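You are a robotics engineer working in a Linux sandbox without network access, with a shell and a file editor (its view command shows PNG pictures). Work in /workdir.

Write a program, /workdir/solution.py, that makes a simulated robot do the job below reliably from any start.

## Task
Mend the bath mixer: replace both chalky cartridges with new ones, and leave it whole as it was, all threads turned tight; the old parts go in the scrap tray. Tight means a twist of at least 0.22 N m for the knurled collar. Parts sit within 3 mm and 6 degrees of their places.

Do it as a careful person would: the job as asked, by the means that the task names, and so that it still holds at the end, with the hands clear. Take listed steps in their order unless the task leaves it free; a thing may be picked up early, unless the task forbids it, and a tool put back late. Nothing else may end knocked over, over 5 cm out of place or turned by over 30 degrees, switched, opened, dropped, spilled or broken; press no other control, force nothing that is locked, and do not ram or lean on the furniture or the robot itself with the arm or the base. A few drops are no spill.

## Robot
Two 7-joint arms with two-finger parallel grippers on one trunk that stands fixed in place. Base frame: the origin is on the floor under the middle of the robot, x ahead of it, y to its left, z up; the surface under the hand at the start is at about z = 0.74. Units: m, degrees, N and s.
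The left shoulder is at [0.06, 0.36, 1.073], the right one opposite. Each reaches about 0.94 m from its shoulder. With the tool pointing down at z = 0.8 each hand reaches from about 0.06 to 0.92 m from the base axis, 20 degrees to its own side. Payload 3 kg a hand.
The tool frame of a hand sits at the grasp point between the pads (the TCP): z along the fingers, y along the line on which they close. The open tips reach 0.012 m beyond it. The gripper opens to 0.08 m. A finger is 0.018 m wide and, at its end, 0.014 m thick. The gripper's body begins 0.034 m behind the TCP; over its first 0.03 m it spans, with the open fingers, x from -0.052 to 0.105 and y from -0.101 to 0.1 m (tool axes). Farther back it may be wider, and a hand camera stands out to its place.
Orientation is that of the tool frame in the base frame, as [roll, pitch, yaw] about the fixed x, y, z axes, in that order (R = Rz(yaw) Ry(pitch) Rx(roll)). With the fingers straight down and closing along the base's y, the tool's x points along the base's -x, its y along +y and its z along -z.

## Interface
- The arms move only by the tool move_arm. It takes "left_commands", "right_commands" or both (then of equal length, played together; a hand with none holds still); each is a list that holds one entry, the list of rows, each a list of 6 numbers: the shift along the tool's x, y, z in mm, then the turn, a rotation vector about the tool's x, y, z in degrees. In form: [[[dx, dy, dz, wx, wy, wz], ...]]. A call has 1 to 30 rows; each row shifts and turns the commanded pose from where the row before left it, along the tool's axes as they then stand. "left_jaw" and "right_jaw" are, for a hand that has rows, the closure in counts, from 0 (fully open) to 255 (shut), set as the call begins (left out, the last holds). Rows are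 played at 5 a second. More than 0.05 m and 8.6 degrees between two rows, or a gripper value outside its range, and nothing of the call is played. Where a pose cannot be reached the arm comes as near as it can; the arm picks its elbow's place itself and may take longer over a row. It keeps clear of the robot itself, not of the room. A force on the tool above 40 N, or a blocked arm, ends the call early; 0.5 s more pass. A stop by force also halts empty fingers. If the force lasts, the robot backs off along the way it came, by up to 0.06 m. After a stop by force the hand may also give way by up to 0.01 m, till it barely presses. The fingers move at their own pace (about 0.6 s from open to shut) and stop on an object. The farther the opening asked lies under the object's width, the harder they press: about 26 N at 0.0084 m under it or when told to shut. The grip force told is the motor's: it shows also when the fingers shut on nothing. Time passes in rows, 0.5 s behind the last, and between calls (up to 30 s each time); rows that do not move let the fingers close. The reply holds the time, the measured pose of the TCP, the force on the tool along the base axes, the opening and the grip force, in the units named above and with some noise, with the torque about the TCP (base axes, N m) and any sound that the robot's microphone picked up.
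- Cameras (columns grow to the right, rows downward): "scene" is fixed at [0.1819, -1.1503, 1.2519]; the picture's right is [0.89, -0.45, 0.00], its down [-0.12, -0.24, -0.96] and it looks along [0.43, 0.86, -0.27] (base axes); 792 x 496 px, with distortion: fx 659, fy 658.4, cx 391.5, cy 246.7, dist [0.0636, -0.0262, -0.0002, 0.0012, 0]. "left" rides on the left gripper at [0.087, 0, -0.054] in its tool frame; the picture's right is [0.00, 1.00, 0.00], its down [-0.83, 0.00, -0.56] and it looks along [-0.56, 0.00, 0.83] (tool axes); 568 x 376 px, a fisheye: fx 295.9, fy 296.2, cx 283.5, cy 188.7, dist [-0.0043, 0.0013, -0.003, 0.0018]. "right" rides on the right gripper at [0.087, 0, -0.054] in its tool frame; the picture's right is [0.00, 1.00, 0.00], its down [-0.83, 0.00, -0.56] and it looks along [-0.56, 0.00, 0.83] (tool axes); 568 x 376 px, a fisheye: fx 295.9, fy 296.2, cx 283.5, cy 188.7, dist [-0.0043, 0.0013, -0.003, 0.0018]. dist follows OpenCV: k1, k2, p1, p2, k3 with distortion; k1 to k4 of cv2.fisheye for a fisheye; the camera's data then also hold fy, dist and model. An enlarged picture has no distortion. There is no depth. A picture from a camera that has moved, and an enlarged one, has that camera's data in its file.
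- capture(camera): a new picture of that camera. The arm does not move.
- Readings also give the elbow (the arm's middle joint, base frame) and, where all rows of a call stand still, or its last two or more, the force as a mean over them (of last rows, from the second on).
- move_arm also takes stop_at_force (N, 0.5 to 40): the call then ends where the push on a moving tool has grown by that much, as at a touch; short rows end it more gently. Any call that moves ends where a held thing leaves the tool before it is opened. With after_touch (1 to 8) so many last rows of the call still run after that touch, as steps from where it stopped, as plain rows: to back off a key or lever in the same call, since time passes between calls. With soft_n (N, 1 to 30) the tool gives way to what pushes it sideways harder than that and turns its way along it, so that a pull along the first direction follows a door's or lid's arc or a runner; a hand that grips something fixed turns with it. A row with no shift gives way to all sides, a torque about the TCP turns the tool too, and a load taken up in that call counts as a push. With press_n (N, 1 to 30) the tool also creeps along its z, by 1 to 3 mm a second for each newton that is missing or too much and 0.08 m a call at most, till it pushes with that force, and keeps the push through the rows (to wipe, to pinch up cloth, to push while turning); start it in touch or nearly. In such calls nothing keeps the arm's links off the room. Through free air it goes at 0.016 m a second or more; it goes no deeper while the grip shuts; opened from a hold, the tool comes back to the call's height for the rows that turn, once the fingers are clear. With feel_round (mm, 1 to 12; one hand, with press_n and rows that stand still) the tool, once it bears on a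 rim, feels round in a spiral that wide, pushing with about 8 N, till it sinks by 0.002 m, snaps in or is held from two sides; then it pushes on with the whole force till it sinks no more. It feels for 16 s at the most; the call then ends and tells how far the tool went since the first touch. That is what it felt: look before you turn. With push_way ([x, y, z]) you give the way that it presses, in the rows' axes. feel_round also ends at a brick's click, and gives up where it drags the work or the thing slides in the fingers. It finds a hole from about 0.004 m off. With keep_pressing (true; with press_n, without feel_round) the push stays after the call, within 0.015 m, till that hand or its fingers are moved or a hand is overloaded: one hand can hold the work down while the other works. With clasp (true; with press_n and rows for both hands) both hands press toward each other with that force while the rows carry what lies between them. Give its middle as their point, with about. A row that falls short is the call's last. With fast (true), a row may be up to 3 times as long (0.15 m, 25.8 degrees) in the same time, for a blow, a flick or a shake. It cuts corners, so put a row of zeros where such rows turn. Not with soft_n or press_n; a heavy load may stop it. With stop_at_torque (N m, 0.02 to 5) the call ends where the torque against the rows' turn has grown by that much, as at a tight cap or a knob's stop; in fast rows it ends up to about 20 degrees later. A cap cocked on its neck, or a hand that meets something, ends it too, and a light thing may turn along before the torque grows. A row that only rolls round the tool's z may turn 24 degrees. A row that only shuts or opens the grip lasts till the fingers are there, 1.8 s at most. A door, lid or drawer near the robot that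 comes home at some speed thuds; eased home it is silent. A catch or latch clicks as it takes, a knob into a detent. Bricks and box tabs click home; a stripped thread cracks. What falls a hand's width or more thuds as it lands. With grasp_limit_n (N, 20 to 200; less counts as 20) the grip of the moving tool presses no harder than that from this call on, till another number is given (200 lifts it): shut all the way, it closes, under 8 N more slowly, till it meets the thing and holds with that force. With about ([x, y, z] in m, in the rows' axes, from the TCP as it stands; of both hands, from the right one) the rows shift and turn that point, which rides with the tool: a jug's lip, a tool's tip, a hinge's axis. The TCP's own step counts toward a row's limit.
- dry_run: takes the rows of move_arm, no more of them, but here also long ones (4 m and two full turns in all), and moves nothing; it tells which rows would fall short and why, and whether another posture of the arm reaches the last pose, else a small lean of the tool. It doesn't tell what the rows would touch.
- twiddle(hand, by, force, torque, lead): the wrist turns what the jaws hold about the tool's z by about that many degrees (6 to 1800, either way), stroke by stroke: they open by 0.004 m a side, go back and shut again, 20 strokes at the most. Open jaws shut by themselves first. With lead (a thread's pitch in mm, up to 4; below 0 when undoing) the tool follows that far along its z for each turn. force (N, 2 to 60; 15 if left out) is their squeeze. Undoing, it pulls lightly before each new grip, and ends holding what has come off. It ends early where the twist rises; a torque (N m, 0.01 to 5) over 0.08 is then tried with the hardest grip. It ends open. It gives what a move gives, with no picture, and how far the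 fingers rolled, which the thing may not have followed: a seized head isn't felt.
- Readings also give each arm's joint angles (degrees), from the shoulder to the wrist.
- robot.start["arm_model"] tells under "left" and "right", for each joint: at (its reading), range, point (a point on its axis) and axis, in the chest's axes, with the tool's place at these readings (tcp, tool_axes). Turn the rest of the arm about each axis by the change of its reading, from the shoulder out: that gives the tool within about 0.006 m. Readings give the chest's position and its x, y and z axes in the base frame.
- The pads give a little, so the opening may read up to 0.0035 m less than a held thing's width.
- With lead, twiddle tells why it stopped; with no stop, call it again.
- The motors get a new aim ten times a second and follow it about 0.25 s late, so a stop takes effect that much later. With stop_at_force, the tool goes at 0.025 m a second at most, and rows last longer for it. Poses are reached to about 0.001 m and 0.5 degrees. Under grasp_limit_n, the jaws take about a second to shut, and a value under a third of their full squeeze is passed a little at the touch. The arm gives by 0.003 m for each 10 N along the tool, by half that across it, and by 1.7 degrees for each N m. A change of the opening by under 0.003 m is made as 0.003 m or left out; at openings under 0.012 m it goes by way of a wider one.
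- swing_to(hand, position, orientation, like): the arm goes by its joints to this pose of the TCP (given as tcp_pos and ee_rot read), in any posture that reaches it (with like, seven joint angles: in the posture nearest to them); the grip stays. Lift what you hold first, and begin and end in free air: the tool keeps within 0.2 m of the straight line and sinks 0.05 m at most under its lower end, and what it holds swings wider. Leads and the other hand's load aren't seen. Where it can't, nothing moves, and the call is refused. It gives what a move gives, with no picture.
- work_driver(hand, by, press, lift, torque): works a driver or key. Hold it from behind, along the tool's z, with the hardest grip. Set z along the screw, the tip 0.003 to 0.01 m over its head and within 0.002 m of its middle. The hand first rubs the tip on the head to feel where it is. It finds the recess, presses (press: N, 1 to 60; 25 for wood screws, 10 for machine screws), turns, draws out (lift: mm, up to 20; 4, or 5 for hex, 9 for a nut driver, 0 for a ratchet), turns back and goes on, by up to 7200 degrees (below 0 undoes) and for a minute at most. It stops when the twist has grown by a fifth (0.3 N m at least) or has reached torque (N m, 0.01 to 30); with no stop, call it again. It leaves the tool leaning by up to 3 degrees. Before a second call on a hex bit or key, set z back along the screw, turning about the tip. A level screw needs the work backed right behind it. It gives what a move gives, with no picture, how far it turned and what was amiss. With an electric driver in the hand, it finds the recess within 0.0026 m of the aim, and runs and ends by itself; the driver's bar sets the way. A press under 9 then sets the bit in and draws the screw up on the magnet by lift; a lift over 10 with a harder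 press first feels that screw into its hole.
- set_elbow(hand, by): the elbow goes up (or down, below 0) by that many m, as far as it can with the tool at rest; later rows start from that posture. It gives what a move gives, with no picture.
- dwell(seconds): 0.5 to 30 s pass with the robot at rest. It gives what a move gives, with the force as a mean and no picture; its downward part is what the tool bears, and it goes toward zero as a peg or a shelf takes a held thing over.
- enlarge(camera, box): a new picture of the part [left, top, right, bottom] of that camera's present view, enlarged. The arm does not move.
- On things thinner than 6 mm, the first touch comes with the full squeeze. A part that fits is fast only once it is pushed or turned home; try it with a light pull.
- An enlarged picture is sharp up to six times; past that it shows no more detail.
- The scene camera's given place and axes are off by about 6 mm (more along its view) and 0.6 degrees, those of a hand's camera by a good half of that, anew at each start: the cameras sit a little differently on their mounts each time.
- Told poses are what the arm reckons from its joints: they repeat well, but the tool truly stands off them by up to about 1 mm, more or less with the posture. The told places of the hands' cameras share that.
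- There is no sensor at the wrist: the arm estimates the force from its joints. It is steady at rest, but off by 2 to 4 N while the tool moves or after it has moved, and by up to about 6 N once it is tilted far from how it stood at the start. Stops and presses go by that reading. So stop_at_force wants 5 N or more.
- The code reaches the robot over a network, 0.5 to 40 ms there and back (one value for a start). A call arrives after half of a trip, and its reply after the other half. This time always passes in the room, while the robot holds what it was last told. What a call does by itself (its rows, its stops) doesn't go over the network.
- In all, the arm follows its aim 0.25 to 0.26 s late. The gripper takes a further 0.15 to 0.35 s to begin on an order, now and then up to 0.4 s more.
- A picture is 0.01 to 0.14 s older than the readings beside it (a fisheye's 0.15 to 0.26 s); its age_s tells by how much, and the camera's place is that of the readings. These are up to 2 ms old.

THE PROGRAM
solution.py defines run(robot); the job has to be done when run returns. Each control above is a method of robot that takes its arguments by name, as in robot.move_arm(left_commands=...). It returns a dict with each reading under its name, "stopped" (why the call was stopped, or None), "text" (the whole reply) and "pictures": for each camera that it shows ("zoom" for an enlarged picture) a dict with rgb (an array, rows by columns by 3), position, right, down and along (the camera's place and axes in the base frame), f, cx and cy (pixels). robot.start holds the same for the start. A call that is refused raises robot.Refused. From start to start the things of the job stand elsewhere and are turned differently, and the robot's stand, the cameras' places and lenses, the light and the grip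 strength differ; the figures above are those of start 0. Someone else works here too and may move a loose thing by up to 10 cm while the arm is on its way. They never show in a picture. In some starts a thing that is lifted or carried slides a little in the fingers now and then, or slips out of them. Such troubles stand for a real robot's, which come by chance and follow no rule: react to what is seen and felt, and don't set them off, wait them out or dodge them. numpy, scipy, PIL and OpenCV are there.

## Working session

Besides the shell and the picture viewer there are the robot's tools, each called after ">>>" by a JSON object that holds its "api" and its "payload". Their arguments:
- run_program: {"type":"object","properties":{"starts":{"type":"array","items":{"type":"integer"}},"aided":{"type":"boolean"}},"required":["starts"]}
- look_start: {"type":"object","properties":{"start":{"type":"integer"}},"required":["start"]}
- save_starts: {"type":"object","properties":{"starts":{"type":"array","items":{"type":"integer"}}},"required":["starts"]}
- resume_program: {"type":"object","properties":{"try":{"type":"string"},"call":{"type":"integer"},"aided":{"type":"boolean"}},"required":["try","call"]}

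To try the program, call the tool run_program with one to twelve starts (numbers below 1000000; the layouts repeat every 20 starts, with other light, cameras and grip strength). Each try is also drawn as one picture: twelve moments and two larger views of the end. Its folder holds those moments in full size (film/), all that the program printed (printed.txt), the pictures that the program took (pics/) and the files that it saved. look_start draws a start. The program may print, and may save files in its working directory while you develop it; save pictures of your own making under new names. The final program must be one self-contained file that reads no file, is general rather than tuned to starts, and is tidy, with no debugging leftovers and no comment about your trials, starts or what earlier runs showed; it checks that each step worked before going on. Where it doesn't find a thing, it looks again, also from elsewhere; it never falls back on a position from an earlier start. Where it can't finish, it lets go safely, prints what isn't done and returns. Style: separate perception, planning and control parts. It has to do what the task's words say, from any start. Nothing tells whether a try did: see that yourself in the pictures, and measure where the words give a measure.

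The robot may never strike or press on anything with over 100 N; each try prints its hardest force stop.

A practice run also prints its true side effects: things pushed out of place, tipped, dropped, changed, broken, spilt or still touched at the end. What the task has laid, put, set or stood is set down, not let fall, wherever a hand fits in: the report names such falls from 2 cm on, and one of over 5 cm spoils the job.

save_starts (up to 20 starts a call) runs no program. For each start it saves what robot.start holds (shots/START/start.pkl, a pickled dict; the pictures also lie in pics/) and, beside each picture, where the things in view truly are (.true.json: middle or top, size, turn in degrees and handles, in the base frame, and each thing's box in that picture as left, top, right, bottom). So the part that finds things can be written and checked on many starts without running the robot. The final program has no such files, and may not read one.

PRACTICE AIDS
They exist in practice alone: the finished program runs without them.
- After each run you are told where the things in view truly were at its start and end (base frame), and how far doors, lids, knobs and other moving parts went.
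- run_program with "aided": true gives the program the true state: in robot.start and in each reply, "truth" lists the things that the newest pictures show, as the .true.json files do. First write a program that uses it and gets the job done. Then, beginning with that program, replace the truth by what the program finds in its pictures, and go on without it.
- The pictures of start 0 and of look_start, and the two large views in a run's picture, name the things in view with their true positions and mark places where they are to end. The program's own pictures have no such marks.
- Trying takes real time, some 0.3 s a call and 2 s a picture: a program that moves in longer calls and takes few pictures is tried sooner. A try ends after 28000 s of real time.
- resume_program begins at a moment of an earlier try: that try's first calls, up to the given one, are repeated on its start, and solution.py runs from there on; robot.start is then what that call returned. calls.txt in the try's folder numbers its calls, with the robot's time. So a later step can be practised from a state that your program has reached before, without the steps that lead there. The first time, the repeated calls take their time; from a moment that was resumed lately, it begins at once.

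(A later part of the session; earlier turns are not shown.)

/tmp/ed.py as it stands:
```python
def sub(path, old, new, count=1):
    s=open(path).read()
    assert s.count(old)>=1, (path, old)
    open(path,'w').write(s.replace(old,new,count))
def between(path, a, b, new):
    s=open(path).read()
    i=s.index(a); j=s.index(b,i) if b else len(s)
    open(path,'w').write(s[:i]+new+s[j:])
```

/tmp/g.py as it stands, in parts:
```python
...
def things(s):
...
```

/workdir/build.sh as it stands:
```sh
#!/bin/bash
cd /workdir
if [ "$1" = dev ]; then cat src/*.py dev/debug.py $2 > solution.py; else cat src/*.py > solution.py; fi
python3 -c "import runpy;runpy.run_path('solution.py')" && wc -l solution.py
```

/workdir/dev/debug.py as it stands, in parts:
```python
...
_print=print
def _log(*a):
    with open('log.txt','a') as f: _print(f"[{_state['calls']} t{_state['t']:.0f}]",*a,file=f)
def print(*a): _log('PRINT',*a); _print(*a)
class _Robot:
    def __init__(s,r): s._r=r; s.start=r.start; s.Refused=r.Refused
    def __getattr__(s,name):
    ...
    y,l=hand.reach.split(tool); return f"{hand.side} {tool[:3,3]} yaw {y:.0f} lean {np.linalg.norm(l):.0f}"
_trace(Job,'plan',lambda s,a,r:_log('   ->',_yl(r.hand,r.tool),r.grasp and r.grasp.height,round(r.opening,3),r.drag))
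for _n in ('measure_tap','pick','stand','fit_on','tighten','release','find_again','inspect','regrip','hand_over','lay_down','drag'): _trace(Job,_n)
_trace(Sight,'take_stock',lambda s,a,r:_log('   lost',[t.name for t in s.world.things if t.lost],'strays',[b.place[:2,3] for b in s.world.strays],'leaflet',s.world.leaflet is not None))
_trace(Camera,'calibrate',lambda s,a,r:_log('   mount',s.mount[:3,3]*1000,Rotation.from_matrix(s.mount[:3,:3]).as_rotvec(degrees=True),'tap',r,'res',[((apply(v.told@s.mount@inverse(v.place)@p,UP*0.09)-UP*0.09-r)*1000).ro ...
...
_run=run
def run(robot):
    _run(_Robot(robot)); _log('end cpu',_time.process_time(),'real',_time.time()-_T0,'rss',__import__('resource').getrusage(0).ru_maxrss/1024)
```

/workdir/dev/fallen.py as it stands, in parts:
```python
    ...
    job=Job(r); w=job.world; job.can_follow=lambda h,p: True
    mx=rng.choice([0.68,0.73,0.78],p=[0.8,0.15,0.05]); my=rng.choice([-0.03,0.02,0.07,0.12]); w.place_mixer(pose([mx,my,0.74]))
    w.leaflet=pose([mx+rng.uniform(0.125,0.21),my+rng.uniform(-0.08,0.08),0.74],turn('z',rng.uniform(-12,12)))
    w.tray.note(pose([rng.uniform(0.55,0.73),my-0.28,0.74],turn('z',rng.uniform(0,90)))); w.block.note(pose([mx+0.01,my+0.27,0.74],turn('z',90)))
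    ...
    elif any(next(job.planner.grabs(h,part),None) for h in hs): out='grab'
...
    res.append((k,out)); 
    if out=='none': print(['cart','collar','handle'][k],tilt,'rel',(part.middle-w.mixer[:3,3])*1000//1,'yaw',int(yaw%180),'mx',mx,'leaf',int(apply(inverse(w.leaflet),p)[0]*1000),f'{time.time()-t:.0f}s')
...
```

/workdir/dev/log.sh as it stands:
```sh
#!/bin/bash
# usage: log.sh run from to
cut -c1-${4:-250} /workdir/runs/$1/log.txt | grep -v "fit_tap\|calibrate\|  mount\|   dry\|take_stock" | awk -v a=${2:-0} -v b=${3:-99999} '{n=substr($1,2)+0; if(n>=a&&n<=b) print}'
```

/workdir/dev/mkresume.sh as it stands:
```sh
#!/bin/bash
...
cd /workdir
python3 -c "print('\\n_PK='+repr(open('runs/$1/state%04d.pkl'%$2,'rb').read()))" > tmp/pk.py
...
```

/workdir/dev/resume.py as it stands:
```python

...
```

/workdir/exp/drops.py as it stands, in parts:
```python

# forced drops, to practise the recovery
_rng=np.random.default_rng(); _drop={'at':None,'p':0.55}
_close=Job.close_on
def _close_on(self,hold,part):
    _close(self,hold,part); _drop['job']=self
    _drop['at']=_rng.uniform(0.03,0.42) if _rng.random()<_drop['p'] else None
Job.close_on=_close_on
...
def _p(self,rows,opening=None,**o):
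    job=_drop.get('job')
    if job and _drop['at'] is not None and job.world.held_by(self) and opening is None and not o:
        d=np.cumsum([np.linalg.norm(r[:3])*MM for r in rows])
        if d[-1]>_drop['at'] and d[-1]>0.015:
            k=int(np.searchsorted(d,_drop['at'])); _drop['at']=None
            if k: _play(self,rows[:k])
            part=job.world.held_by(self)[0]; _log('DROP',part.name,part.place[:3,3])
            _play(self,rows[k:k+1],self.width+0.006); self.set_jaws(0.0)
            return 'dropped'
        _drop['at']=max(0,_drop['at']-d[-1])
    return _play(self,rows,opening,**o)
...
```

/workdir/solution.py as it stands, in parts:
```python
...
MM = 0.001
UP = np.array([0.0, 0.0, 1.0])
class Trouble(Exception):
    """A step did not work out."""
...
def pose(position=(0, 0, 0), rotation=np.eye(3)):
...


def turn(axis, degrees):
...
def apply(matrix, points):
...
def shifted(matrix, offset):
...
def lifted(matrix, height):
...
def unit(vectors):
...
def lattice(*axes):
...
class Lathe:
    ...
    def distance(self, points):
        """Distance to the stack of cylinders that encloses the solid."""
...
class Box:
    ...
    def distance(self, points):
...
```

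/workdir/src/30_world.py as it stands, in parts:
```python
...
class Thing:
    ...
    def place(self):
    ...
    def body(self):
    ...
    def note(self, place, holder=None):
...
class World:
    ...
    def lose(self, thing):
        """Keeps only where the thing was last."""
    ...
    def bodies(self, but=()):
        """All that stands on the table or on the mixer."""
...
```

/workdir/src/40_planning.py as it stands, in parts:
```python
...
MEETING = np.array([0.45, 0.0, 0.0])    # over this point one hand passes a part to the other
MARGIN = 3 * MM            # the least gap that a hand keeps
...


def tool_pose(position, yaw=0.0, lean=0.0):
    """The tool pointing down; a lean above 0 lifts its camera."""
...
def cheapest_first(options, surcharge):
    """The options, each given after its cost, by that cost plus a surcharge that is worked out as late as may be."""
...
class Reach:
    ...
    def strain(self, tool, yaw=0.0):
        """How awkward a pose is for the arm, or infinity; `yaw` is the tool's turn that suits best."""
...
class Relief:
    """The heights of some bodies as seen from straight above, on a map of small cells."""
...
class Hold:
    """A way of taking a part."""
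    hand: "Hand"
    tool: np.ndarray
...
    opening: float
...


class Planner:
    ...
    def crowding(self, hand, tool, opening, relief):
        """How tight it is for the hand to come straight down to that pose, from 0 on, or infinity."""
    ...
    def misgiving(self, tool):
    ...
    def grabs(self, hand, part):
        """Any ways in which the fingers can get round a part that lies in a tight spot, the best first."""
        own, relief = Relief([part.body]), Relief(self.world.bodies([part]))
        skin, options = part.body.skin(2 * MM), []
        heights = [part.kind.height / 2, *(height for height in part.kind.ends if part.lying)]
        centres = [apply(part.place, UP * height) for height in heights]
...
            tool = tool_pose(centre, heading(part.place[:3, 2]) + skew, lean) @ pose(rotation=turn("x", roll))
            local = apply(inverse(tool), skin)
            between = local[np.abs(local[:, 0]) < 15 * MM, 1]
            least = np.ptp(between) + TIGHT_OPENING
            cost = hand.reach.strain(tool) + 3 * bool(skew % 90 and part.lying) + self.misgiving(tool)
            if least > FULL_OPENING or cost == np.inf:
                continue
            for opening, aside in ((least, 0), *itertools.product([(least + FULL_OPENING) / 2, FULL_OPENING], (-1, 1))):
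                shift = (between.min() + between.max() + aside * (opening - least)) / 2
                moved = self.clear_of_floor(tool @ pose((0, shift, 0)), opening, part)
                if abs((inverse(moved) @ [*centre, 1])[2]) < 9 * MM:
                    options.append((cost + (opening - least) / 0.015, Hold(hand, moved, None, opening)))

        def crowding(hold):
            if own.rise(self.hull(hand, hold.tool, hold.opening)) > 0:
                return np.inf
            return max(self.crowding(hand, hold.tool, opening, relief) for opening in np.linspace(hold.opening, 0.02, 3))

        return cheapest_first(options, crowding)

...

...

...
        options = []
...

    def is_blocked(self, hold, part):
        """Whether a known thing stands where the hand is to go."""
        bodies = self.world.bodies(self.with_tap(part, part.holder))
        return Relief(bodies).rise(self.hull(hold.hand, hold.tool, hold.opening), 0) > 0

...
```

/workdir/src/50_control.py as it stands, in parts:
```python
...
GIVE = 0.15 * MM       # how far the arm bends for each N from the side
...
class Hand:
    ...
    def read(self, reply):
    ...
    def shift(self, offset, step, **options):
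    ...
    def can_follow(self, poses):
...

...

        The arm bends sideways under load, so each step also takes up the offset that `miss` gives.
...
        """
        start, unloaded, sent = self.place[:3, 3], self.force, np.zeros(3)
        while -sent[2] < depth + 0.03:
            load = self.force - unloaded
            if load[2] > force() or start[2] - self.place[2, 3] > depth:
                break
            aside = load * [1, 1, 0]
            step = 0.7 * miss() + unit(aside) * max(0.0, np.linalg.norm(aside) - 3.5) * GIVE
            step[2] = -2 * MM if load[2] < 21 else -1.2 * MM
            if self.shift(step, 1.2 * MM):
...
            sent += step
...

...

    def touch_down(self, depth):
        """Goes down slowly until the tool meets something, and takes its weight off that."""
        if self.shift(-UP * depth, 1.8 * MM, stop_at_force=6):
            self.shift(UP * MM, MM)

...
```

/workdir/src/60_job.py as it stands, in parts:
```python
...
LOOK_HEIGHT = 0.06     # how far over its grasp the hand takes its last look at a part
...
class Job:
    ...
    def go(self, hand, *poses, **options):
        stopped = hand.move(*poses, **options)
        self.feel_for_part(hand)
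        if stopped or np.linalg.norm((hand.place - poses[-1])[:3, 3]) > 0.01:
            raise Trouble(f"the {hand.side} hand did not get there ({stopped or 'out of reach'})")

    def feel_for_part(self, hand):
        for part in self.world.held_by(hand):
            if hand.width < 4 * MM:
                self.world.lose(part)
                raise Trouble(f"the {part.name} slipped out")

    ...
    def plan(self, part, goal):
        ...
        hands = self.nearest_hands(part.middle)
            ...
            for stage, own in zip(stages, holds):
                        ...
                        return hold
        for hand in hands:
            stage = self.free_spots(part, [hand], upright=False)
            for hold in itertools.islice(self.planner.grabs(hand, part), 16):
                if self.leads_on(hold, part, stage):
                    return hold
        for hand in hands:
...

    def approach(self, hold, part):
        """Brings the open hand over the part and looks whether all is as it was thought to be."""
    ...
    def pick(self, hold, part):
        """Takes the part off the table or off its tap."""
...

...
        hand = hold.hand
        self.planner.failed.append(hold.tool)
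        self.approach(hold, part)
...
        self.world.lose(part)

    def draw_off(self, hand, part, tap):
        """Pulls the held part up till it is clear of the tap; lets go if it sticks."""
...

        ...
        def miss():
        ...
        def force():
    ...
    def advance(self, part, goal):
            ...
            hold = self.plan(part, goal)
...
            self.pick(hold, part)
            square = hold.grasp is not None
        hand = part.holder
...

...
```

```bash
cd /workdir && cat > /tmp/p7.py <<'EOF'
import sys; sys.path.insert(0,'/tmp')
from ed import *
P='src/40_planning.py'; J='src/60_job.py'; W='src/30_world.py'; S='src/15_shapes.py'; C='src/50_control.py'
sub(P,'''    grasp: Grasp    # None if the fingers just take it as it comes
    opening: float
''','''    grasp: Grasp               # None if the fingers just take it as it comes
    opening: float
    drag: np.ndarray = None    # if it is not gripped at all: the way that a fingertip draws it
''')
sub(P,'''    def is_blocked(self''','''    def drags(self, hand, part):
        """The ways in which a fingertip on top of the part can draw it toward the open, the best first."""
        others, skin = self.world.bodies([part]), part.body.skin(2 * MM)
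        relief, top = Relief(others), skin[skin[:, 2] > skin[:, 2].max() - MM].mean(axis=0)
        ways = np.array([turn("z", angle)[:, 0] * DRAG for angle in range(0, 360, 20)])

        def room(points):
            return np.min([body.distance(points) for body in others], axis=0)

        gains = room(part.middle + ways) - room(part.middle) - 0.3 * ways[:, 0]
        ways = [(gain, way) for gain, way in zip(gains, ways)
                if gain > 5 * MM and room(np.linspace(skin, skin + way, 4)[1:]).min() > -2 * MM]
        options = []
        for (opening, pad), yaw, lean, roll in itertools.product(FINGERTIPS, range(0, 360, 15), LEANS, (0, -12, 12)):
            tool = tool_pose((0, 0, 0), yaw, lean) @ pose(rotation=turn("x", roll))
            tips = apply(tool, lattice([-9.5, 9.5], pad, [12]) * MM)
            tool = shifted(tool, top - tips[tips[:, 2] < tips[:, 2].min() + MM].mean(axis=0))
            cost = self.crowding(hand, tool, opening, relief) + self.misgiving(tool)
            if cost < np.inf:
                options += [(cost + hand.reach.strain(tool) - gain / (5 * MM), Hold(hand, tool, None, opening, way))
                            for gain, way in ways]
        return cheapest_first(options, lambda hold: sum(
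            self.crowding(hand, shifted(hold.tool, share * hold.drag), hold.opening, relief) for share in (0.5, 1)))

    def is_blocked(self''')
sub(P,'''        for centre, skew, lean, roll in itertools.product(centres, range(0, 360, 15), (0, -12, 12, -24, 24, -34, 36, 48),
                                                          (0, -9, 9, -18, 18)):
''','''        for centre, skew, lean, roll in itertools.product(centres, range(0, 360, 15), LEANS, (0, -9, 9, -18, 18)):
''')
sub(P,'''MARGIN = 3 * MM            # the least gap that a hand keeps
''','''MARGIN = 3 * MM            # the least gap that a hand keeps
DRAG = 45 * MM             # how far a part is drawn out of a corner at one go
LEANS = (0, -12, 12, -24, 24, -34, 36, 48)
FINGERTIPS = ((0.0, (-14, 14)), (0.08, (40, 54)), (0.08, (-54, -40)))    # an opening, and the tip's span in mm
''')
between(C,'    def push(self','    def touch_down','''    def press(self, force, depth, miss=lambda: np.zeros(3)):
        """Goes down step by step until the tool bears what `force` gives or has gone that deep.

        The arm bends sideways under load, so each step also takes up the offset that `miss` gives.
        Tells how far the arm is bent at the end.
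        """
        start, unloaded, sent = self.place[:3, 3], self.force, np.zeros(3)
        while -sent[2] < depth + 0.03:
            load = self.force - unloaded
            if load[2] > force() or start[2] - self.place[2, 3] > depth:
                break
            aside = load * [1, 1, 0]
            step = 0.7 * miss() + unit(aside) * max(0.0, np.linalg.norm(aside) - 3.5) * GIVE
            step[2] = -2 * MM if load[2] < 21 else -1.2 * MM
            if self.shift(step, 1.2 * MM):
                return np.zeros(3)
            sent += step
        return self.place[:3, 3] - start - sent

    def push(self, *how):
        """Presses, and lets off again."""
        self.shift(self.press(*how), 3 * MM)

''')
sub(J,'''        self.world.lose(part)
        raise Trouble(f"no hand finds''','''        for hand in hands:
            for hold in itertools.islice(self.planner.drags(hand, part), 16):
                if self.can_follow(hand, [lifted(hold.tool, 0.15), hold.tool, shifted(hold.tool, hold.drag)]):
                    return hold
        self.world.lose(part)
        raise Trouble(f"no hand finds''')
sub(J,'''    def draw_off(self''','''    def drag(self, hold, part):
        """Presses a fingertip on the part and draws it along; where it ends is still to be seen."""
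        hand = hold.hand
        self.planner.failed.append(hold.tool)
        self.approach(hold, part)
        self.go(hand, lifted(hold.tool, 5 * MM), step=0.005, stop_at_force=9)
        hand.press(lambda: 4.5, 9 * MM)
        hand.shift(hold.drag, 4 * MM)
        hand.shift(UP * LOOK_HEIGHT, 0.012)
        part.note(shifted(part.place, hold.drag))
        self.world.lose(part)

    def draw_off(self''')
sub(J,'''            self.pick(hold, part)
            square =''','''            if hold.drag is not None:
                return self.drag(hold, part)
            self.pick(hold, part)
            square =''')
sub('dev/debug.py',"'lay_down')","'lay_down','drag')")
sub('dev/debug.py',"round(r.opening,3)","round(r.opening,3),r.drag")
sub('dev/debug.py','''_run=run
''','''def _save(job):
    w=job.world; idx=lambda t: None if t is None else t.side if isinstance(t,Hand) else w.things.index(t)
    d={'things':[(t.local,t.lost,t.rested,idx(t.holder)) for t in w.things],'taps':[(t.handle_turn,t.tight,idx(t.new)) for t in w.taps],
       'mixer':w.mixer,'leaflet':w.leaflet,'cams':[(h.camera.mount,h.camera.table_tone) for h in job.hands],
       'start':{k:({s:{a:(np.zeros((*b.shape[:2],0),np.uint8) if a=='rgb' else b) for a,b in p.items()} for s,p in v.items()} if k=='pictures' else v) for k,v in job.robot.start.items() if k!='truth'}}
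    _pickle.dump(d,open(f"state{_state['calls']:04d}.pkl",'wb'))
def _saving(name):
    f=getattr(Job,name)
    def g(self,*a): _save(self); return f(self,*a)
    setattr(Job,name,g)
for _n in ('advance','find_again','tighten'): _saving(_n)
_run=run
''')
open('dev/resume.py','w').write('''
_init=Job.__init__
def _restore(self,robot):
    d=_pickle.loads(_PK); now=robot.start; robot.start=d['start']; _init(self,robot); w=self.world
    for h,(m,t) in zip(self.hands,d['cams']): h.camera.mount,h.camera.table_tone=m,t; h.read(robot.dwell(seconds=0.5))
    get=lambda i: None if i is None else self.hands[i=='right'] if isinstance(i,str) else w.things[i]
    for t,(l,lost,r,i) in zip(w.things,d['things']): t.local,t.lost,t.rested,t.holder=l,lost,r,get(i)
    for t,(a,b,i) in zip(w.taps,d['taps']): t.handle_turn,t.tight,t.new=a,b,get(i)
    w.mixer,w.leaflet=d['mixer'],d['leaflet']
Job.__init__=_restore
''')
open('dev/mkresume.sh','w').write('''#!/bin/bash
# usage: mkresume.sh RUN CALL [extra.py]
cd /workdir
python3 -c "print('\\\\n_PK='+repr(open('runs/$1/state%04d.pkl'%$2,'rb').read()))" > tmp/pk.py
cat src/*.py dev/debug.py tmp/pk.py dev/resume.py $3 > solution.py
python3 -c "import runpy;runpy.run_path('solution.py')" && echo ok
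''')
sub('dev/fallen.py',"[0.68,0.68,0.73,0.78])","[0.68,0.73,0.78],p=[0.8,0.15,0.05])")
sub('dev/fallen.py',"    res.append(","    elif any(next(job.planner.drags(h,part),None) for h in hs): out='drag'\n    res.append(")
sub('dev/fallen.py',"rng.uniform(0.12,0.2)","rng.uniform(0.125,0.21)")
EOF
python3 /tmp/p7.py && chmod +x dev/mkresume.sh && ./build.sh dev && (timeout 540 python3 dev/fallen.py 1 90 > /tmp/f1.txt 2>&1 &) ; timeout 540 python3 dev/fallen.py 2 90; sleep 25; cat /tmp/f1.txt
```

```text
2149 solution.py
collar 0 rel [-71.   6.   9.] yaw 50 mx 0.68 leaf -202 3s
cart 81 rel [ 32. -34.  34.] yaw 83 mx 0.68 leaf -142 8s
[((0, 'drag'), 5), ((0, 'grab'), 6), ((0, 'hold'), 33), ((0, 'none'), 1), ((1, 'drag'), 2), ((1, 'grab'), 2), ((1, 'hold'), 17), ((1, 'none'), 1), ((2, 'drag'), 4), ((2, 'grab'), 9), ((2, 'hold'), 10)]
cart 81 rel [-49.  -7.  34.] yaw 151 mx 0.78 leaf -200 7s
cart 81 rel [105.  -1.  14.] yaw 33 mx 0.78 leaf -90 2s
[((0, 'drag'), 4), ((0, 'grab'), 11), ((0, 'hold'), 22), ((0, 'none'), 2), ((1, 'drag'), 3), ((1, 'grab'), 3), ((1, 'hold'), 22), ((2, 'drag'), 2), ((2, 'grab'), 10), ((2, 'hold'), 11)]
```

```bash
cd /workdir && python3 - <<'EOF'
import sys; sys.path.insert(0,'/tmp')
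from ed import *
sub('src/60_job.py','''            raise Trouble(f"the {hand.side} hand did not get there ({stopped or 'out of reach'})")''','''            raise Trouble(f"the {hand.side} hand {'met something' if stopped else 'fell short'}")''')
sub('exp/drops.py',"_drop['at']=_rng.uniform(0.03,0.42) if _rng.random()<_drop['p'] else None","_drop['at']=_rng.uniform(0.03,0.4) if _rng.random()<_drop['p']/(1+3*_drop.get(part,0)) else None")
sub('exp/drops.py',"_log('DROP',part.name,part.place[:3,3])","_log('DROP',part.name,part.place[:3,3]); _drop[part]=_drop.get(part,0)+1")
sub('exp/drops.py',"'p':0.55","'p':0.45")
sub('dev/debug.py',"def print(*a): _log('PRINT',*a); _print(*a)","def print(*a):\n    _log('PRINT',*a)\n    if not a[0].startswith('Trying'): _print(a[0][:160])")
EOF
./build.sh dev exp/drops.py; rm -rf runs/00* runs/01[0-5]*
```

```text
2178 solution.py
```

>>> {"api": "run_program", "payload": {"starts": [1,12,13,14,15,18], "aided": true}}

```text
start 1: the program ran to its end; ended at 1261 s after 684 calls; force stops 0; side effects: none; picture: runs/026_start1/film.png
truly, at the start (base frame, m): brass cartridge middle [0.608, 0.287, 0.772], turned -14.0 degrees; hot tap handle middle [0.68, 0.145, 0.863], turned -90.0 degrees; brass cartridge middle [0.661, 0.44, 0.772], turned 134.0 degrees; cold tap handle middle [0.68, -0.005, 0.863], turned -90.0 degrees; knurled collar middle [0.68, 0.145, 0.821], turned -90.0 degrees; knurled collar middle [0.68, -0.005, 0.821], turned -90.0 degrees; chalky cartridge middle [0.68, 0.145, 0.832], turned -90.0 degrees; chalky cartridge middle [0.68, -0.005, 0.832], turned -90.0 degrees; scrap tray top [0.553, -0.214, 0.744], turned -120.0 degrees; scrap tray middle [0.553, -0.214, 0.752], turned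 -120.0 degrees; spares block middle [0.69, 0.34, 0.749], turned -90.0 degrees; leaflet middle [0.914, 0.065, 0.873], turned -102.0 degrees
truly, at the end (base frame, m): brass cartridge middle [0.68, -0.005, 0.832], turned -14.0 degrees; hot tap handle middle [0.68, 0.145, 0.863], turned -90.0 degrees; brass cartridge middle [0.68, 0.145, 0.832], turned 134.0 degrees; cold tap handle middle [0.68, -0.005, 0.863], turned -90.0 degrees; knurled collar middle [0.68, 0.145, 0.827], turned -45.0 degrees; knurled collar middle [0.68, -0.005, 0.827], turned -53.0 degrees; chalky cartridge middle [0.533, -0.203, 0.776], turned 106.0 degrees; chalky cartridge middle [0.568, -0.222, 0.776], turned -105.0 degrees; scrap tray top [0.554, -0.213, 0.744], turned -120.0 degrees; scrap tray middle [0.554, -0.213, 0.752], turned -120.0 degrees; spares block middle [0.69, 0.34, 0.749], turned -90.0 degrees
The mixer is mended.

start 12: the program ran to its end; ended at 1179 s after 628 calls; force stops 0; side effects: none; picture: runs/026_start12/film.png
truly, at the start (base frame, m): brass cartridge middle [0.751, 0.042, 0.772], turned -128.0 degrees; hot tap handle middle [0.68, 0.095, 0.863], turned -90.0 degrees; brass cartridge middle [0.629, 0.369, 0.772], turned 103.0 degrees; cold tap handle middle [0.68, -0.055, 0.863], turned -90.0 degrees; knurled collar middle [0.68, 0.095, 0.821], turned -90.0 degrees; knurled collar middle [0.68, -0.055, 0.821], turned -90.0 degrees; chalky cartridge middle [0.68, 0.095, 0.832], turned -90.0 degrees; chalky cartridge middle [0.68, -0.055, 0.832], turned -90.0 degrees; scrap tray top [0.655, -0.202, 0.744], turned -115.0 degrees; scrap tray middle [0.655, -0.202, 0.752], turned -115.0 degrees; spares block middle [0.69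, 0.29, 0.749], turned -90.0 degrees; leaflet middle [0.938, -0.036, 0.873], turned -90.0 degrees
truly, at the end (base frame, m): brass cartridge middle [0.68, -0.054, 0.832], turned -127.0 degrees; hot tap handle middle [0.68, 0.095, 0.863], turned 180.0 degrees; brass cartridge middle [0.68, 0.095, 0.832], turned 103.0 degrees; cold tap handle middle [0.681, -0.054, 0.863], turned -90.0 degrees; knurled collar middle [0.68, 0.095, 0.827], turned -137.0 degrees; knurled collar middle [0.68, -0.055, 0.827], turned -101.0 degrees; chalky cartridge middle [0.645, -0.168, 0.776], turned -45.0 degrees; chalky cartridge middle [0.648, -0.223, 0.776], turned -29.0 degrees; scrap tray top [0.656, -0.202, 0.744], turned -115.0 degrees; spares block middle [0.69, 0.29, 0.749], turned -90.0 degrees
The mixer is mended.

start 13: the program ran to its end; ended at 1857 s after 1396 calls; force stops 2, the hardest at 40 N; side effects: none; picture: runs/026_start13/film.png
truly, at the start (base frame, m): brass cartridge middle [0.793, 0.163, 0.772], turned -7.0 degrees; hot tap handle middle [0.68, 0.095, 0.863], turned -90.0 degrees; brass cartridge middle [0.584, 0.246, 0.772], turned -62.0 degrees; cold tap handle middle [0.68, -0.055, 0.863], turned -90.0 degrees; knurled collar middle [0.68, 0.095, 0.821], turned -90.0 degrees; knurled collar middle [0.68, -0.055, 0.821], turned -90.0 degrees; chalky cartridge middle [0.68, 0.095, 0.832], turned -90.0 degrees; chalky cartridge middle [0.68, -0.055, 0.832], turned -90.0 degrees; scrap tray top [0.607, -0.215, 0.744], turned -54.0 degrees; spares block middle [0.69, 0.29, 0.749], turned -90.0 degrees; scrap tray middle [0.607, -0.215, 0.752], turned -54.0 degrees
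truly, at the end (base frame, m): brass cartridge middle [0.68, -0.055, 0.832], turned 140.0 degrees; hot tap handle middle [0.68, 0.095, 0.863], turned 90.0 degrees; brass cartridge middle [0.68, 0.095, 0.832], turned -61.0 degrees; cold tap handle middle [0.68, -0.054, 0.863], turned 90.0 degrees; knurled collar middle [0.68, 0.095, 0.827], turned -45.0 degrees; knurled collar middle [0.68, -0.055, 0.827], turned 115.0 degrees; chalky cartridge middle [0.594, -0.196, 0.776], turned -135.0 degrees; chalky cartridge middle [0.621, -0.234, 0.776], turned -135.0 degrees; scrap tray top [0.607, -0.215, 0.744], turned -54.0 degrees; scrap tray middle [0.607, -0.215, 0.752], turned -54.0 degrees; spares block middle [0.69, 0.29, 0.749], turned -90.0 degrees
The mixer is mended.

start 14: the program ran to its end; ended at 2034 s after 1478 calls; force stops 0; side effects: none; picture: runs/026_start14/film.png
truly, at the start (base frame, m): brass cartridge middle [0.784, 0.162, 0.772], turned 120.0 degrees; hot tap handle middle [0.68, 0.195, 0.863], turned -90.0 degrees; brass cartridge middle [0.569, 0.37, 0.772], turned 14.0 degrees; cold tap handle middle [0.68, 0.045, 0.863], turned -90.0 degrees; knurled collar middle [0.68, 0.195, 0.821], turned -90.0 degrees; knurled collar middle [0.68, 0.045, 0.821], turned -90.0 degrees; chalky cartridge middle [0.68, 0.195, 0.832], turned -90.0 degrees; chalky cartridge middle [0.68, 0.045, 0.832], turned -90.0 degrees; scrap tray top [0.624, -0.167, 0.744], turned -113.0 degrees; scrap tray middle [0.624, -0.167, 0.752], turned -113.0 degrees
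truly, at the end (base frame, m): brass cartridge middle [0.784, 0.162, 0.772], turned 120.0 degrees; hot tap handle middle [0.48, 0.28, 0.757], turned -136.0 degrees; brass cartridge middle [0.569, 0.37, 0.772], turned 14.0 degrees; cold tap handle middle [0.489, 0.101, 0.757], turned -68.0 degrees; knurled collar middle [0.461, 0.397, 0.75], turned 154.0 degrees; knurled collar middle [0.517, 0.05, 0.75], turned 75.0 degrees; chalky cartridge middle [0.456, -0.221, 0.772], turned -125.0 degrees; chalky cartridge middle [0.648, -0.147, 0.759], turned 83.0 degrees; scrap tray top [0.638, -0.167, 0.744], turned -115.0 degrees; spares block middle [0.69, 0.39, 0.749], turned -90.0 degrees
Taking stock, as the old hot cartridge did not get to its place.
Taking stock, as the old hot cartridge did not get to its place.
Taking stock, as the old hot cartridge did not get to its place.
The old hot cartridge is not in the scrap tray.
The hot tap has no new cartridge in its place.
The hot tap has no collar in its place.
The hot tap has no handle

start 15: the program ran to its end; ended at 1328 s after 709 calls; force stops 1, the hardest at 40 N; side effects: none; picture: runs/026_start15/film.png
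truly, at the start (base frame, m): brass cartridge middle [0.754, -0.007, 0.772], turned -9.0 degrees; hot tap handle middle [0.68, 0.045, 0.863], turned -90.0 degrees; brass cartridge middle [0.592, 0.208, 0.772], turned -28.0 degrees; cold tap handle middle [0.68, -0.105, 0.863], turned -90.0 degrees; knurled collar middle [0.68, 0.045, 0.821], turned -90.0 degrees; knurled collar middle [0.68, -0.105, 0.821], turned -90.0 degrees; chalky cartridge middle [0.68, 0.045, 0.832], turned -90.0 degrees; chalky cartridge middle [0.68, -0.105, 0.832], turned -90.0 degrees; scrap tray top [0.68, -0.273, 0.744], turned -110.0 degrees; scrap tray middle [0.68, -0.273, 0.752], turned -110.0 degrees; spares block middle [0.69, 0.24, 0.749], turned -90.0 degrees
truly, at the end (base frame, m): brass cartridge middle [0.68, -0.105, 0.832], turned -10.0 degrees; hot tap handle middle [0.68, 0.045, 0.863], turned 90.0 degrees; brass cartridge middle [0.68, 0.045, 0.832], turned -30.0 degrees; cold tap handle middle [0.68, -0.105, 0.863], turned 0.0 degrees; knurled collar middle [0.68, 0.045, 0.827], turned -15.0 degrees; knurled collar middle [0.68, -0.105, 0.827], turned -136.0 degrees; chalky cartridge middle [0.704, -0.282, 0.776], turned -90.0 degrees; chalky cartridge middle [0.657, -0.273, 0.776], turned -90.0 degrees; scrap tray top [0.68, -0.274, 0.744], turned -111.0 degrees; scrap tray middle [0.68, -0.274, 0.752], turned -111.0 degrees
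The mixer is mended.

start 18: the program ran to its end; ended at 2419 s after 1099 calls; force stops 0; side effects: mixer collar hot on the floor; picture: runs/026_start18/film.png
truly, at the start (base frame, m): brass cartridge middle [0.616, -0.003, 0.772], turned -19.0 degrees; hot tap handle middle [0.68, 0.045, 0.863], turned -90.0 degrees; brass cartridge middle [0.577, 0.087, 0.772], turned -24.0 degrees; cold tap handle middle [0.68, -0.105, 0.863], turned -90.0 degrees; knurled collar middle [0.68, 0.045, 0.821], turned -90.0 degrees; knurled collar middle [0.68, -0.105, 0.821], turned -90.0 degrees; chalky cartridge middle [0.68, 0.045, 0.832], turned -90.0 degrees; chalky cartridge middle [0.68, -0.105, 0.832], turned -90.0 degrees; scrap tray top [0.634, -0.305, 0.744], turned -116.0 degrees; scrap tray middle [0.634, -0.305, 0.752], turned -116.0 degrees; spares block middle [0.69, 0.24, 0.749], turned -90.0 degrees; leaflet middle [0.88, -0.143, 0.873], turned -89.0 degrees
truly, at the end (base frame, m): brass cartridge middle [0.68, -0.105, 0.832], turned -104.0 degrees; hot tap handle middle [0.681, 0.045, 0.863], turned 0.0 degrees; brass cartridge middle [0.68, 0.045, 0.832], turned 34.0 degrees; cold tap handle middle [0.62, -0.187, 0.756], turned 56.0 degrees; knurled collar middle [0.68, 0.045, 0.827], turned -113.0 degrees; chalky cartridge middle [0.613, -0.296, 0.776], turned -89.0 degrees; chalky cartridge middle [0.658, -0.315, 0.776], turned -89.0 degrees; scrap tray top [0.635, -0.306, 0.744], turned -115.0 degrees; scrap tray middle [0.635, -0.306, 0.752], turned -115.0 degrees
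Taking stock, as the cold collar did not get to its place.
Taking stock, as the cold collar did not get to its place.
The cold tap has no collar in its place.
The cold tap has no handle in its place.
The cold collar has not been tightened.
```

```bash
cd /workdir; for s in 1 12 13 15 14 18; do echo == $s; grep -h "DROP\|end cpu\|hand_over\|PRINT Try\|lay_down\|drag \|limit" runs/026_start$s/log.txt | sed 's/PRINT Trying again, as//; s/ t[0-9]*\]/]/' | cut -c1-90 | head -$([ $s = 14 ] && echo 40 || echo 60) | tr '\n' ';'; echo; done
```

```text
== 1
[231]  the right hand met something.;[232] lay_down ['right', 'cold collar'];[234]  the cold collar slipped out.;[279] DROP old hot cartridge [ 0.607  -0.028   0.7815];[281]  the old hot cartridge slipped out.;[301] hand_over ['right', 'old hot cartridge', 'left'];[530] DROP hot collar [0.5857 0.2383 0.7787];[532]  the hot collar slipped out.;[684] end cpu 181.376076262 real 1400.7967717647552 rss 525.98046875;
== 12
[469] DROP hot collar [0.6455 0.1102 0.8771];[471]  the hot collar slipped out.;[628] end cpu 172.001533783 real 1339.6975665092468 rss 525.125;
== 13
[91] DROP cold handle [ 0.4926 -0.1154  0.7781];[93]  the cold handle slipped out.;[116] DROP hot handle [0.6046 0.1262 0.8106];[118]  the hot handle slipped out.;[221]  the cold collar did not come along.;[246]  the cold collar slipped out.;[326] DROP new cartridge [ 0.7383 -0.0046  0.7779];[328]  the new cartridge slipped out.;[348] hand_over ['right', 'new cartridge', 'left'];[379]  the left hand fell short.;[392] hand_over ['left', 'new cartridge', 'right'];[392] lay_down ['left', 'new cartridge'];[399]  the left hand fell short.;[657]  the left hand fell short.;[928] lay_down ['left', 'new cartridge'];[1203] hand_over ['left', 'hot handle', 'right'];[1260]    move_arm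 right {'right_jaw': 255} p [0.4845, -0.0904, 0.7654] [179.9, -0.3, 94.9;[1262] hand_over ['right', 'cold handle', 'left'];[1262] lay_down ['right', 'cold handle'];[1282]    move_arm right {'right_jaw': 255} p [0.4399, -0.2371, 0.7653] [-179.9, 0.2, -178;[1284] hand_over ['right', 'cold handle', 'left'];[1284] lay_down ['right', 'cold handle'];[1321]  the cold handle is not where it was put.;[1396] end cpu 332.3480459 real 2005.3907527923584 rss 530.98828125;
== 15
[102] DROP cold handle [ 0.4923 -0.1752  0.7785];[104]  the cold handle slipped out.;[170] DROP hot collar [0.5717 0.0942 0.778 ];[172]  the hot collar slipped out.;[403] DROP cold collar [ 0.5423 -0.1026  0.7782];[405]  the cold collar slipped out.;[461]  the left hand met something.;[468]  the hot collar has moved.;[521] DROP hot handle [0.5853 0.0798 0.7783];[523]  the hot handle slipped out.;[539] lay_down ['left', 'hot handle'];[607]    move_arm right {'right_jaw': 255} p [0.4779, -0.2142, 0.7652] [179.9, 0.0, -136.4;[609] hand_over ['right', 'cold handle', 'left'];[609] lay_down ['right', 'cold handle'];[630]  the fingers missed the cold handle.;[641]  the fingers missed the cold handle.;[709] end cpu 202.728568991 real 1420.3253662586212 rss 546.44140625;
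== 14
[91] DROP cold handle [0.47   0.1102 0.7781];[93]  the cold handle slipped out.;[223] DROP cold collar [0.6396 0.0504 0.8772];[225]  the cold collar slipped out.;[244] DROP old cold cartridge [0.682  0.046  0.8381];[246]  the old cold cartridge slipped out.;[361]  the old cold cartridge does not come to stand.;[405] DROP old hot cartridge [ 0.5993 -0.0351  0.7825];[407]  the old hot cartridge slipped out.;[463]  the old hot cartridge does not come to stand.;[500]  the old hot cartridge does not come to stand.;[535]  the old hot cartridge does not come to stand.;[571]  the old hot cartridge does not come to stand.;[606]  the old hot cartridge does not come to stand.;[643]  the old hot cartridge does not come to stand.;[678]  the old hot cartridge does not come to stand.;[714]  the old hot cartridge does not come to stand.;[747]  the old hot cartridge does not come to stand.;[784]  the old hot cartridge does not come to stand.;[820]  the old hot cartridge does not come to stand.;[855]  the old hot cartridge does not come to stand.;[890]  the old hot cartridge does not come to stand.;[925]  the old hot cartridge does not come to stand.;[961]  the old hot cartridge does not come to stand.;[999]  the old hot cartridge does not come to stand.;[1036]  the old hot cartridge does not come to stand.;[1070]  the old hot cartridge does not come to stand.;[1106]  the old hot cartridge does not come to stand.;[1144]  the old hot cartridge does not come to stand.;[1180]  the old hot cartridge does not come to stand.;[1215]  the old hot cartridge does not come to stand.;[1249]  the old hot cartridge does not come to stand.;[1286]  the old hot cartridge does not come to stand.;[1321]  the old hot cartridge does not come to stand.;[1356]  the old hot cartridge does not come to stand.;[1393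]  the old hot cartridge does not come to stand.;[1429]  the old hot cartridge does not come to stand.;[1466]  the old hot cartridge does not come to stand.;[1466] lay_down ['right', 'old hot cartridge'];[1478] end cpu 365.003163813 real 2330.424575328827 rss 535.99609375;
== 18
[174] DROP hot collar [0.6198 0.1042 0.8225];[176]  the hot collar slipped out.;[225] DROP cold collar [ 0.5384 -0.2011  0.7809];[227]  the cold collar slipped out.;[475] hand_over ['left', 'hot collar', 'right'];[480]  the hot collar slipped out.;[498]  no hand finds a way to move the hot collar.;[512]  no hand finds a way to move the hot collar.;[529]  the hot collar has gone.;[597] DROP hot handle [0.6441 0.0585 0.8783];[599]  the hot handle slipped out.;[676]  the fingers missed the hot handle.;[687]  the fingers missed the hot handle.;[842] DROP cold handle [ 0.6053 -0.1332  0.8113];[844]  the cold handle slipped out.;[859]  the right hand met something.;[864]  the cold collar has gone.;[883]  no hand finds a way to move the cold collar.;[891]  no hand finds a way to move the cold collar.;[927]  no hand finds a way to move the cold collar.;[946]  no hand finds a way to move the cold collar.;[966]  the cold collar has gone.;[989]  the cold collar has moved.;[1001]  the cold collar has moved.;[1010]  the cold collar has gone.;[1025]  no hand finds a way to move the cold collar.;[1039]  the left hand met something.;[1046]  the left hand met something.;[1053]  the left hand met something.;[1060]  the left hand met something.;[1067]  the left hand met something.;[1074]  the left hand met something.;[1081]  the left hand met something.;[1088]  the left hand met something.;[1096]  the left hand met something.;[1099] end cpu 872.84167419 real 2714.751259803772 rss 548.8671875;
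```

```bash
cd /workdir && dev/log.sh 026_start1 222 250 210 | head -24; echo; dev/log.sh 026_start13 212 250 230 | head -30; echo; dev/log.sh 026_start15 455 470 210 | head -14
```

```text
[225 t580]    twiddle right {'by': -360, 'force': 40, 'lead': -2.0, 'torque': 1.5} p [0.68, -0.0062, 0.845] [179.9, -1.0, 65.7] F [-0.8, -1.6, 0.4] T [0.16, 0.0, 0.08] w 0.0384 g 29.7 STOP ['fingers rolled: -23
[228 t584]   fit73 check_grip cold collar sup 0.71 [ 0.6811 -0.006   0.8778] tilt 1.9 yaw -59 moved [ 1.  -0.2  0.6] err [ 0.8 -1.1  1.3] 1.1s
[231 t592]    move_arm right {} p [0.4054, -0.1538, 0.797] [-179.5, 1.2, -143.3] F [0.5, -0.9, 0.3] T [0.08, 0.25, 0.22] w 0.0224 g 0.1 STOP ['stopped in row 30 (right hand): the held thing left the tool; the c
[231 t592] PRINT Trying again, as the right hand met something.
[232 t592]   fit74 check_grip cold collar sup 0.03 [ 0.4032 -0.1579  0.7794] tilt 0.3 yaw 152 moved [-1.6 -3.4  2.3] err  1.0s
[232 t592]   fit75 check_grip cold collar sup 0.11 [ 0.3885 -0.1661  0.7981] tilt 35.8 yaw 146 moved [-7.  -4.8 16.7] err  1.8s
[232 t592] lay_down ['right', 'cold collar']
[234 t596] PRINT Trying again, as the cold collar slipped out.
[234 t596] find_again ['cold collar']
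[240 t603]   fit76 recognise scrap tray sup 0.62 [ 0.5461 -0.2106  0.7393] tilt 0.7 yaw 60 moved [20.7 -0.6 -0.7] err [-7.   3.3 -0.2] 1.0s
[241 t603]   fit77 recognise cold collar sup 0.65 [ 0.3984 -0.1929  0.7397] tilt 0.1 yaw 0 moved [-1.4  1.3 -0.3] err [ 0.4 -0.9 -0.8] 0.6s
[241 t603]    lost [] strays [] leaflet True
[241 t603] plan ['old cold cartridge']
[242 t603]    -> right [ 0.6802 -0.0056  0.8431] yaw 0 lean 0 0.0425 0.042 None
[242 t603] pick ['old cold cartridge']
[245 t612]   fit79 check_on_tap old cold cartridge sup 0.78 [ 0.6799 -0.0061  0.8009] tilt 0.3 yaw 0 moved [-0.1 -0.1  0.3] err [-0.3 -1.   0.9] 0.7s
[247 t618]    move_arm right {'stop_at_force': 9} p [0.6799, -0.0066, 0.8434] [-179.7, -0.2, -179.7] F [-2.1, -1.3, 0.3] T [0.11, -0.01, 0.26] w 0.0422 g 0.1  []
[250 t622]   fit80 check_grip old cold cartridge sup 0.73 [ 0.6809 -0.0054  0.8374] tilt 0.5 yaw 0 moved [0.7 0.8 0.6] err [-0.4 -0.6  1.4] 0.6s

[212 t593]   fit79 check_on_tap cold collar sup 0.79 [ 0.6799 -0.0551  0.8192] tilt 0.3 yaw 0 moved [ 0.2 -0.3 -0.1] err [-0.1 -0.1  1.7] 0.6s
[220 t605]    move_arm right {} p [0.6797, -0.0544, 0.8754] [179.9, -1.3, -69.1] F [-2.5, -0.1, -0.3] T [0.07, -0.31, -0.12] w 0.0293 g 0.2 STOP ['stopped in row 7 (right hand): the held thing left the tool; the commanded pose is 
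[221 t607] PRINT Trying again, as the cold collar did not come along.
[221 t607] find_again ['cold collar']
[229 t617]   fit81 check_on_tap cold collar sup 0.69 [ 0.68   -0.0543  0.8183] tilt 0.7 yaw 0 moved [-0.2  0.3 -9.6] err [0.1 0.6 0.8] 0.8s
[229 t617] plan ['cold collar']
[230 t617]    -> right [ 0.6801 -0.0544  0.8388] yaw 60 lean 0 0.013000000000000001 0.064 None
[230 t617] pick ['cold collar']
[233 t624]   fit83 check_on_tap cold collar sup 0.74 [ 0.6799 -0.0548  0.8182] tilt 0.5 yaw 0 moved [-0.1 -0.2  0.1] err [-0.1  0.3  0.7] 0.8s
[235 t630]    move_arm right {'stop_at_force': 9} p [0.6794, -0.0554, 0.8378] [179.7, -0.3, -120.1] F [-1.3, 0.1, 3.2] T [-0.04, -0.05, -0.02] w 0.064 g 0.1  []
[240 t670]    twiddle right {'by': -360, 'force': 40, 'lead': -2.0, 'torque': 1.5} p [0.6804, -0.0554, 0.8462] [-179.6, 0.2, 59.9] F [-1.9, 0.7, -2.0] T [-0.07, -0.14, -0.12] w 0.039 g 43.9 STOP ['fingers rolled: -360.0', 'strokes
[243 t674]   fit84 check_grip cold collar sup 0.74 [ 0.6813 -0.0551  0.8758] tilt 1.2 yaw -44 moved [ 0.2 -0.4 -0.9] err [ 0.4 -0.2  1.3] 1.0s
[246 t681]    move_arm right {} p [0.4247, -0.192, 0.7987] [179.8, 0.5, -105.1] F [-0.8, 0.3, -1.0] T [-0.31, 0.03, -0.08] w 0.0 g 32.8 STOP ['stopped in row 25 (right hand): the held thing left the tool; the commanded pose is now
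[246 t681] PRINT Trying again, as the cold collar slipped out.
[246 t681] find_again ['cold collar']

[457 t918]    lost [] strays [] leaflet True
[459 t920]   fit122 check hot collar sup 0.74 [0.5671 0.1056 0.7399] tilt 0.4 yaw -0 moved [ 0.3  1.2 -0.1] err [-0.8 -0.3 -0.6] 0.9s
[461 t925]    move_arm left {'stop_at_force': 9} p [0.5677, 0.1048, 0.7707] [179.9, -0.2, -179.8] F [-1.6, -0.6, 1.7] T [0.11, 0.04, -0.08] w 0.064 g 0.1 STOP ['stopped in row 13 (left hand): force']
[461 t925] PRINT Trying again, as the left hand met something.
[461 t925] plan ['hot collar']
[462 t925]    -> left [0.5671 0.1056 0.7605] yaw 30 lean 0 0.013000000000000001 0.064 None
[462 t925] pick ['hot collar']
[467 t932]   fit123 recognise spares block sup 0.82 [0.6892 0.2405 0.7372] tilt 0.4 yaw 91 moved [ 1.8  5.5 -2.8] err [-0.9  0.5 -2.8] 1.1s
[468 t932]   fit124 recognise hot collar sup 0.69 [0.5878 0.1562 0.7384] tilt 0.5 yaw -0 moved [-2.9 -2.  -1.6] err [-1.2 -1.7 -2.1] 0.7s
[468 t932]    lost [] strays [] leaflet True
[468 t932] PRINT Trying again, as the hot collar has moved.
[468 t932] plan ['hot collar']
[469 t932]    -> left [0.5878 0.1562 0.7605] yaw 0 lean 0 0.013000000000000001 0.064 None
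[469 t932] pick ['hot collar']
```

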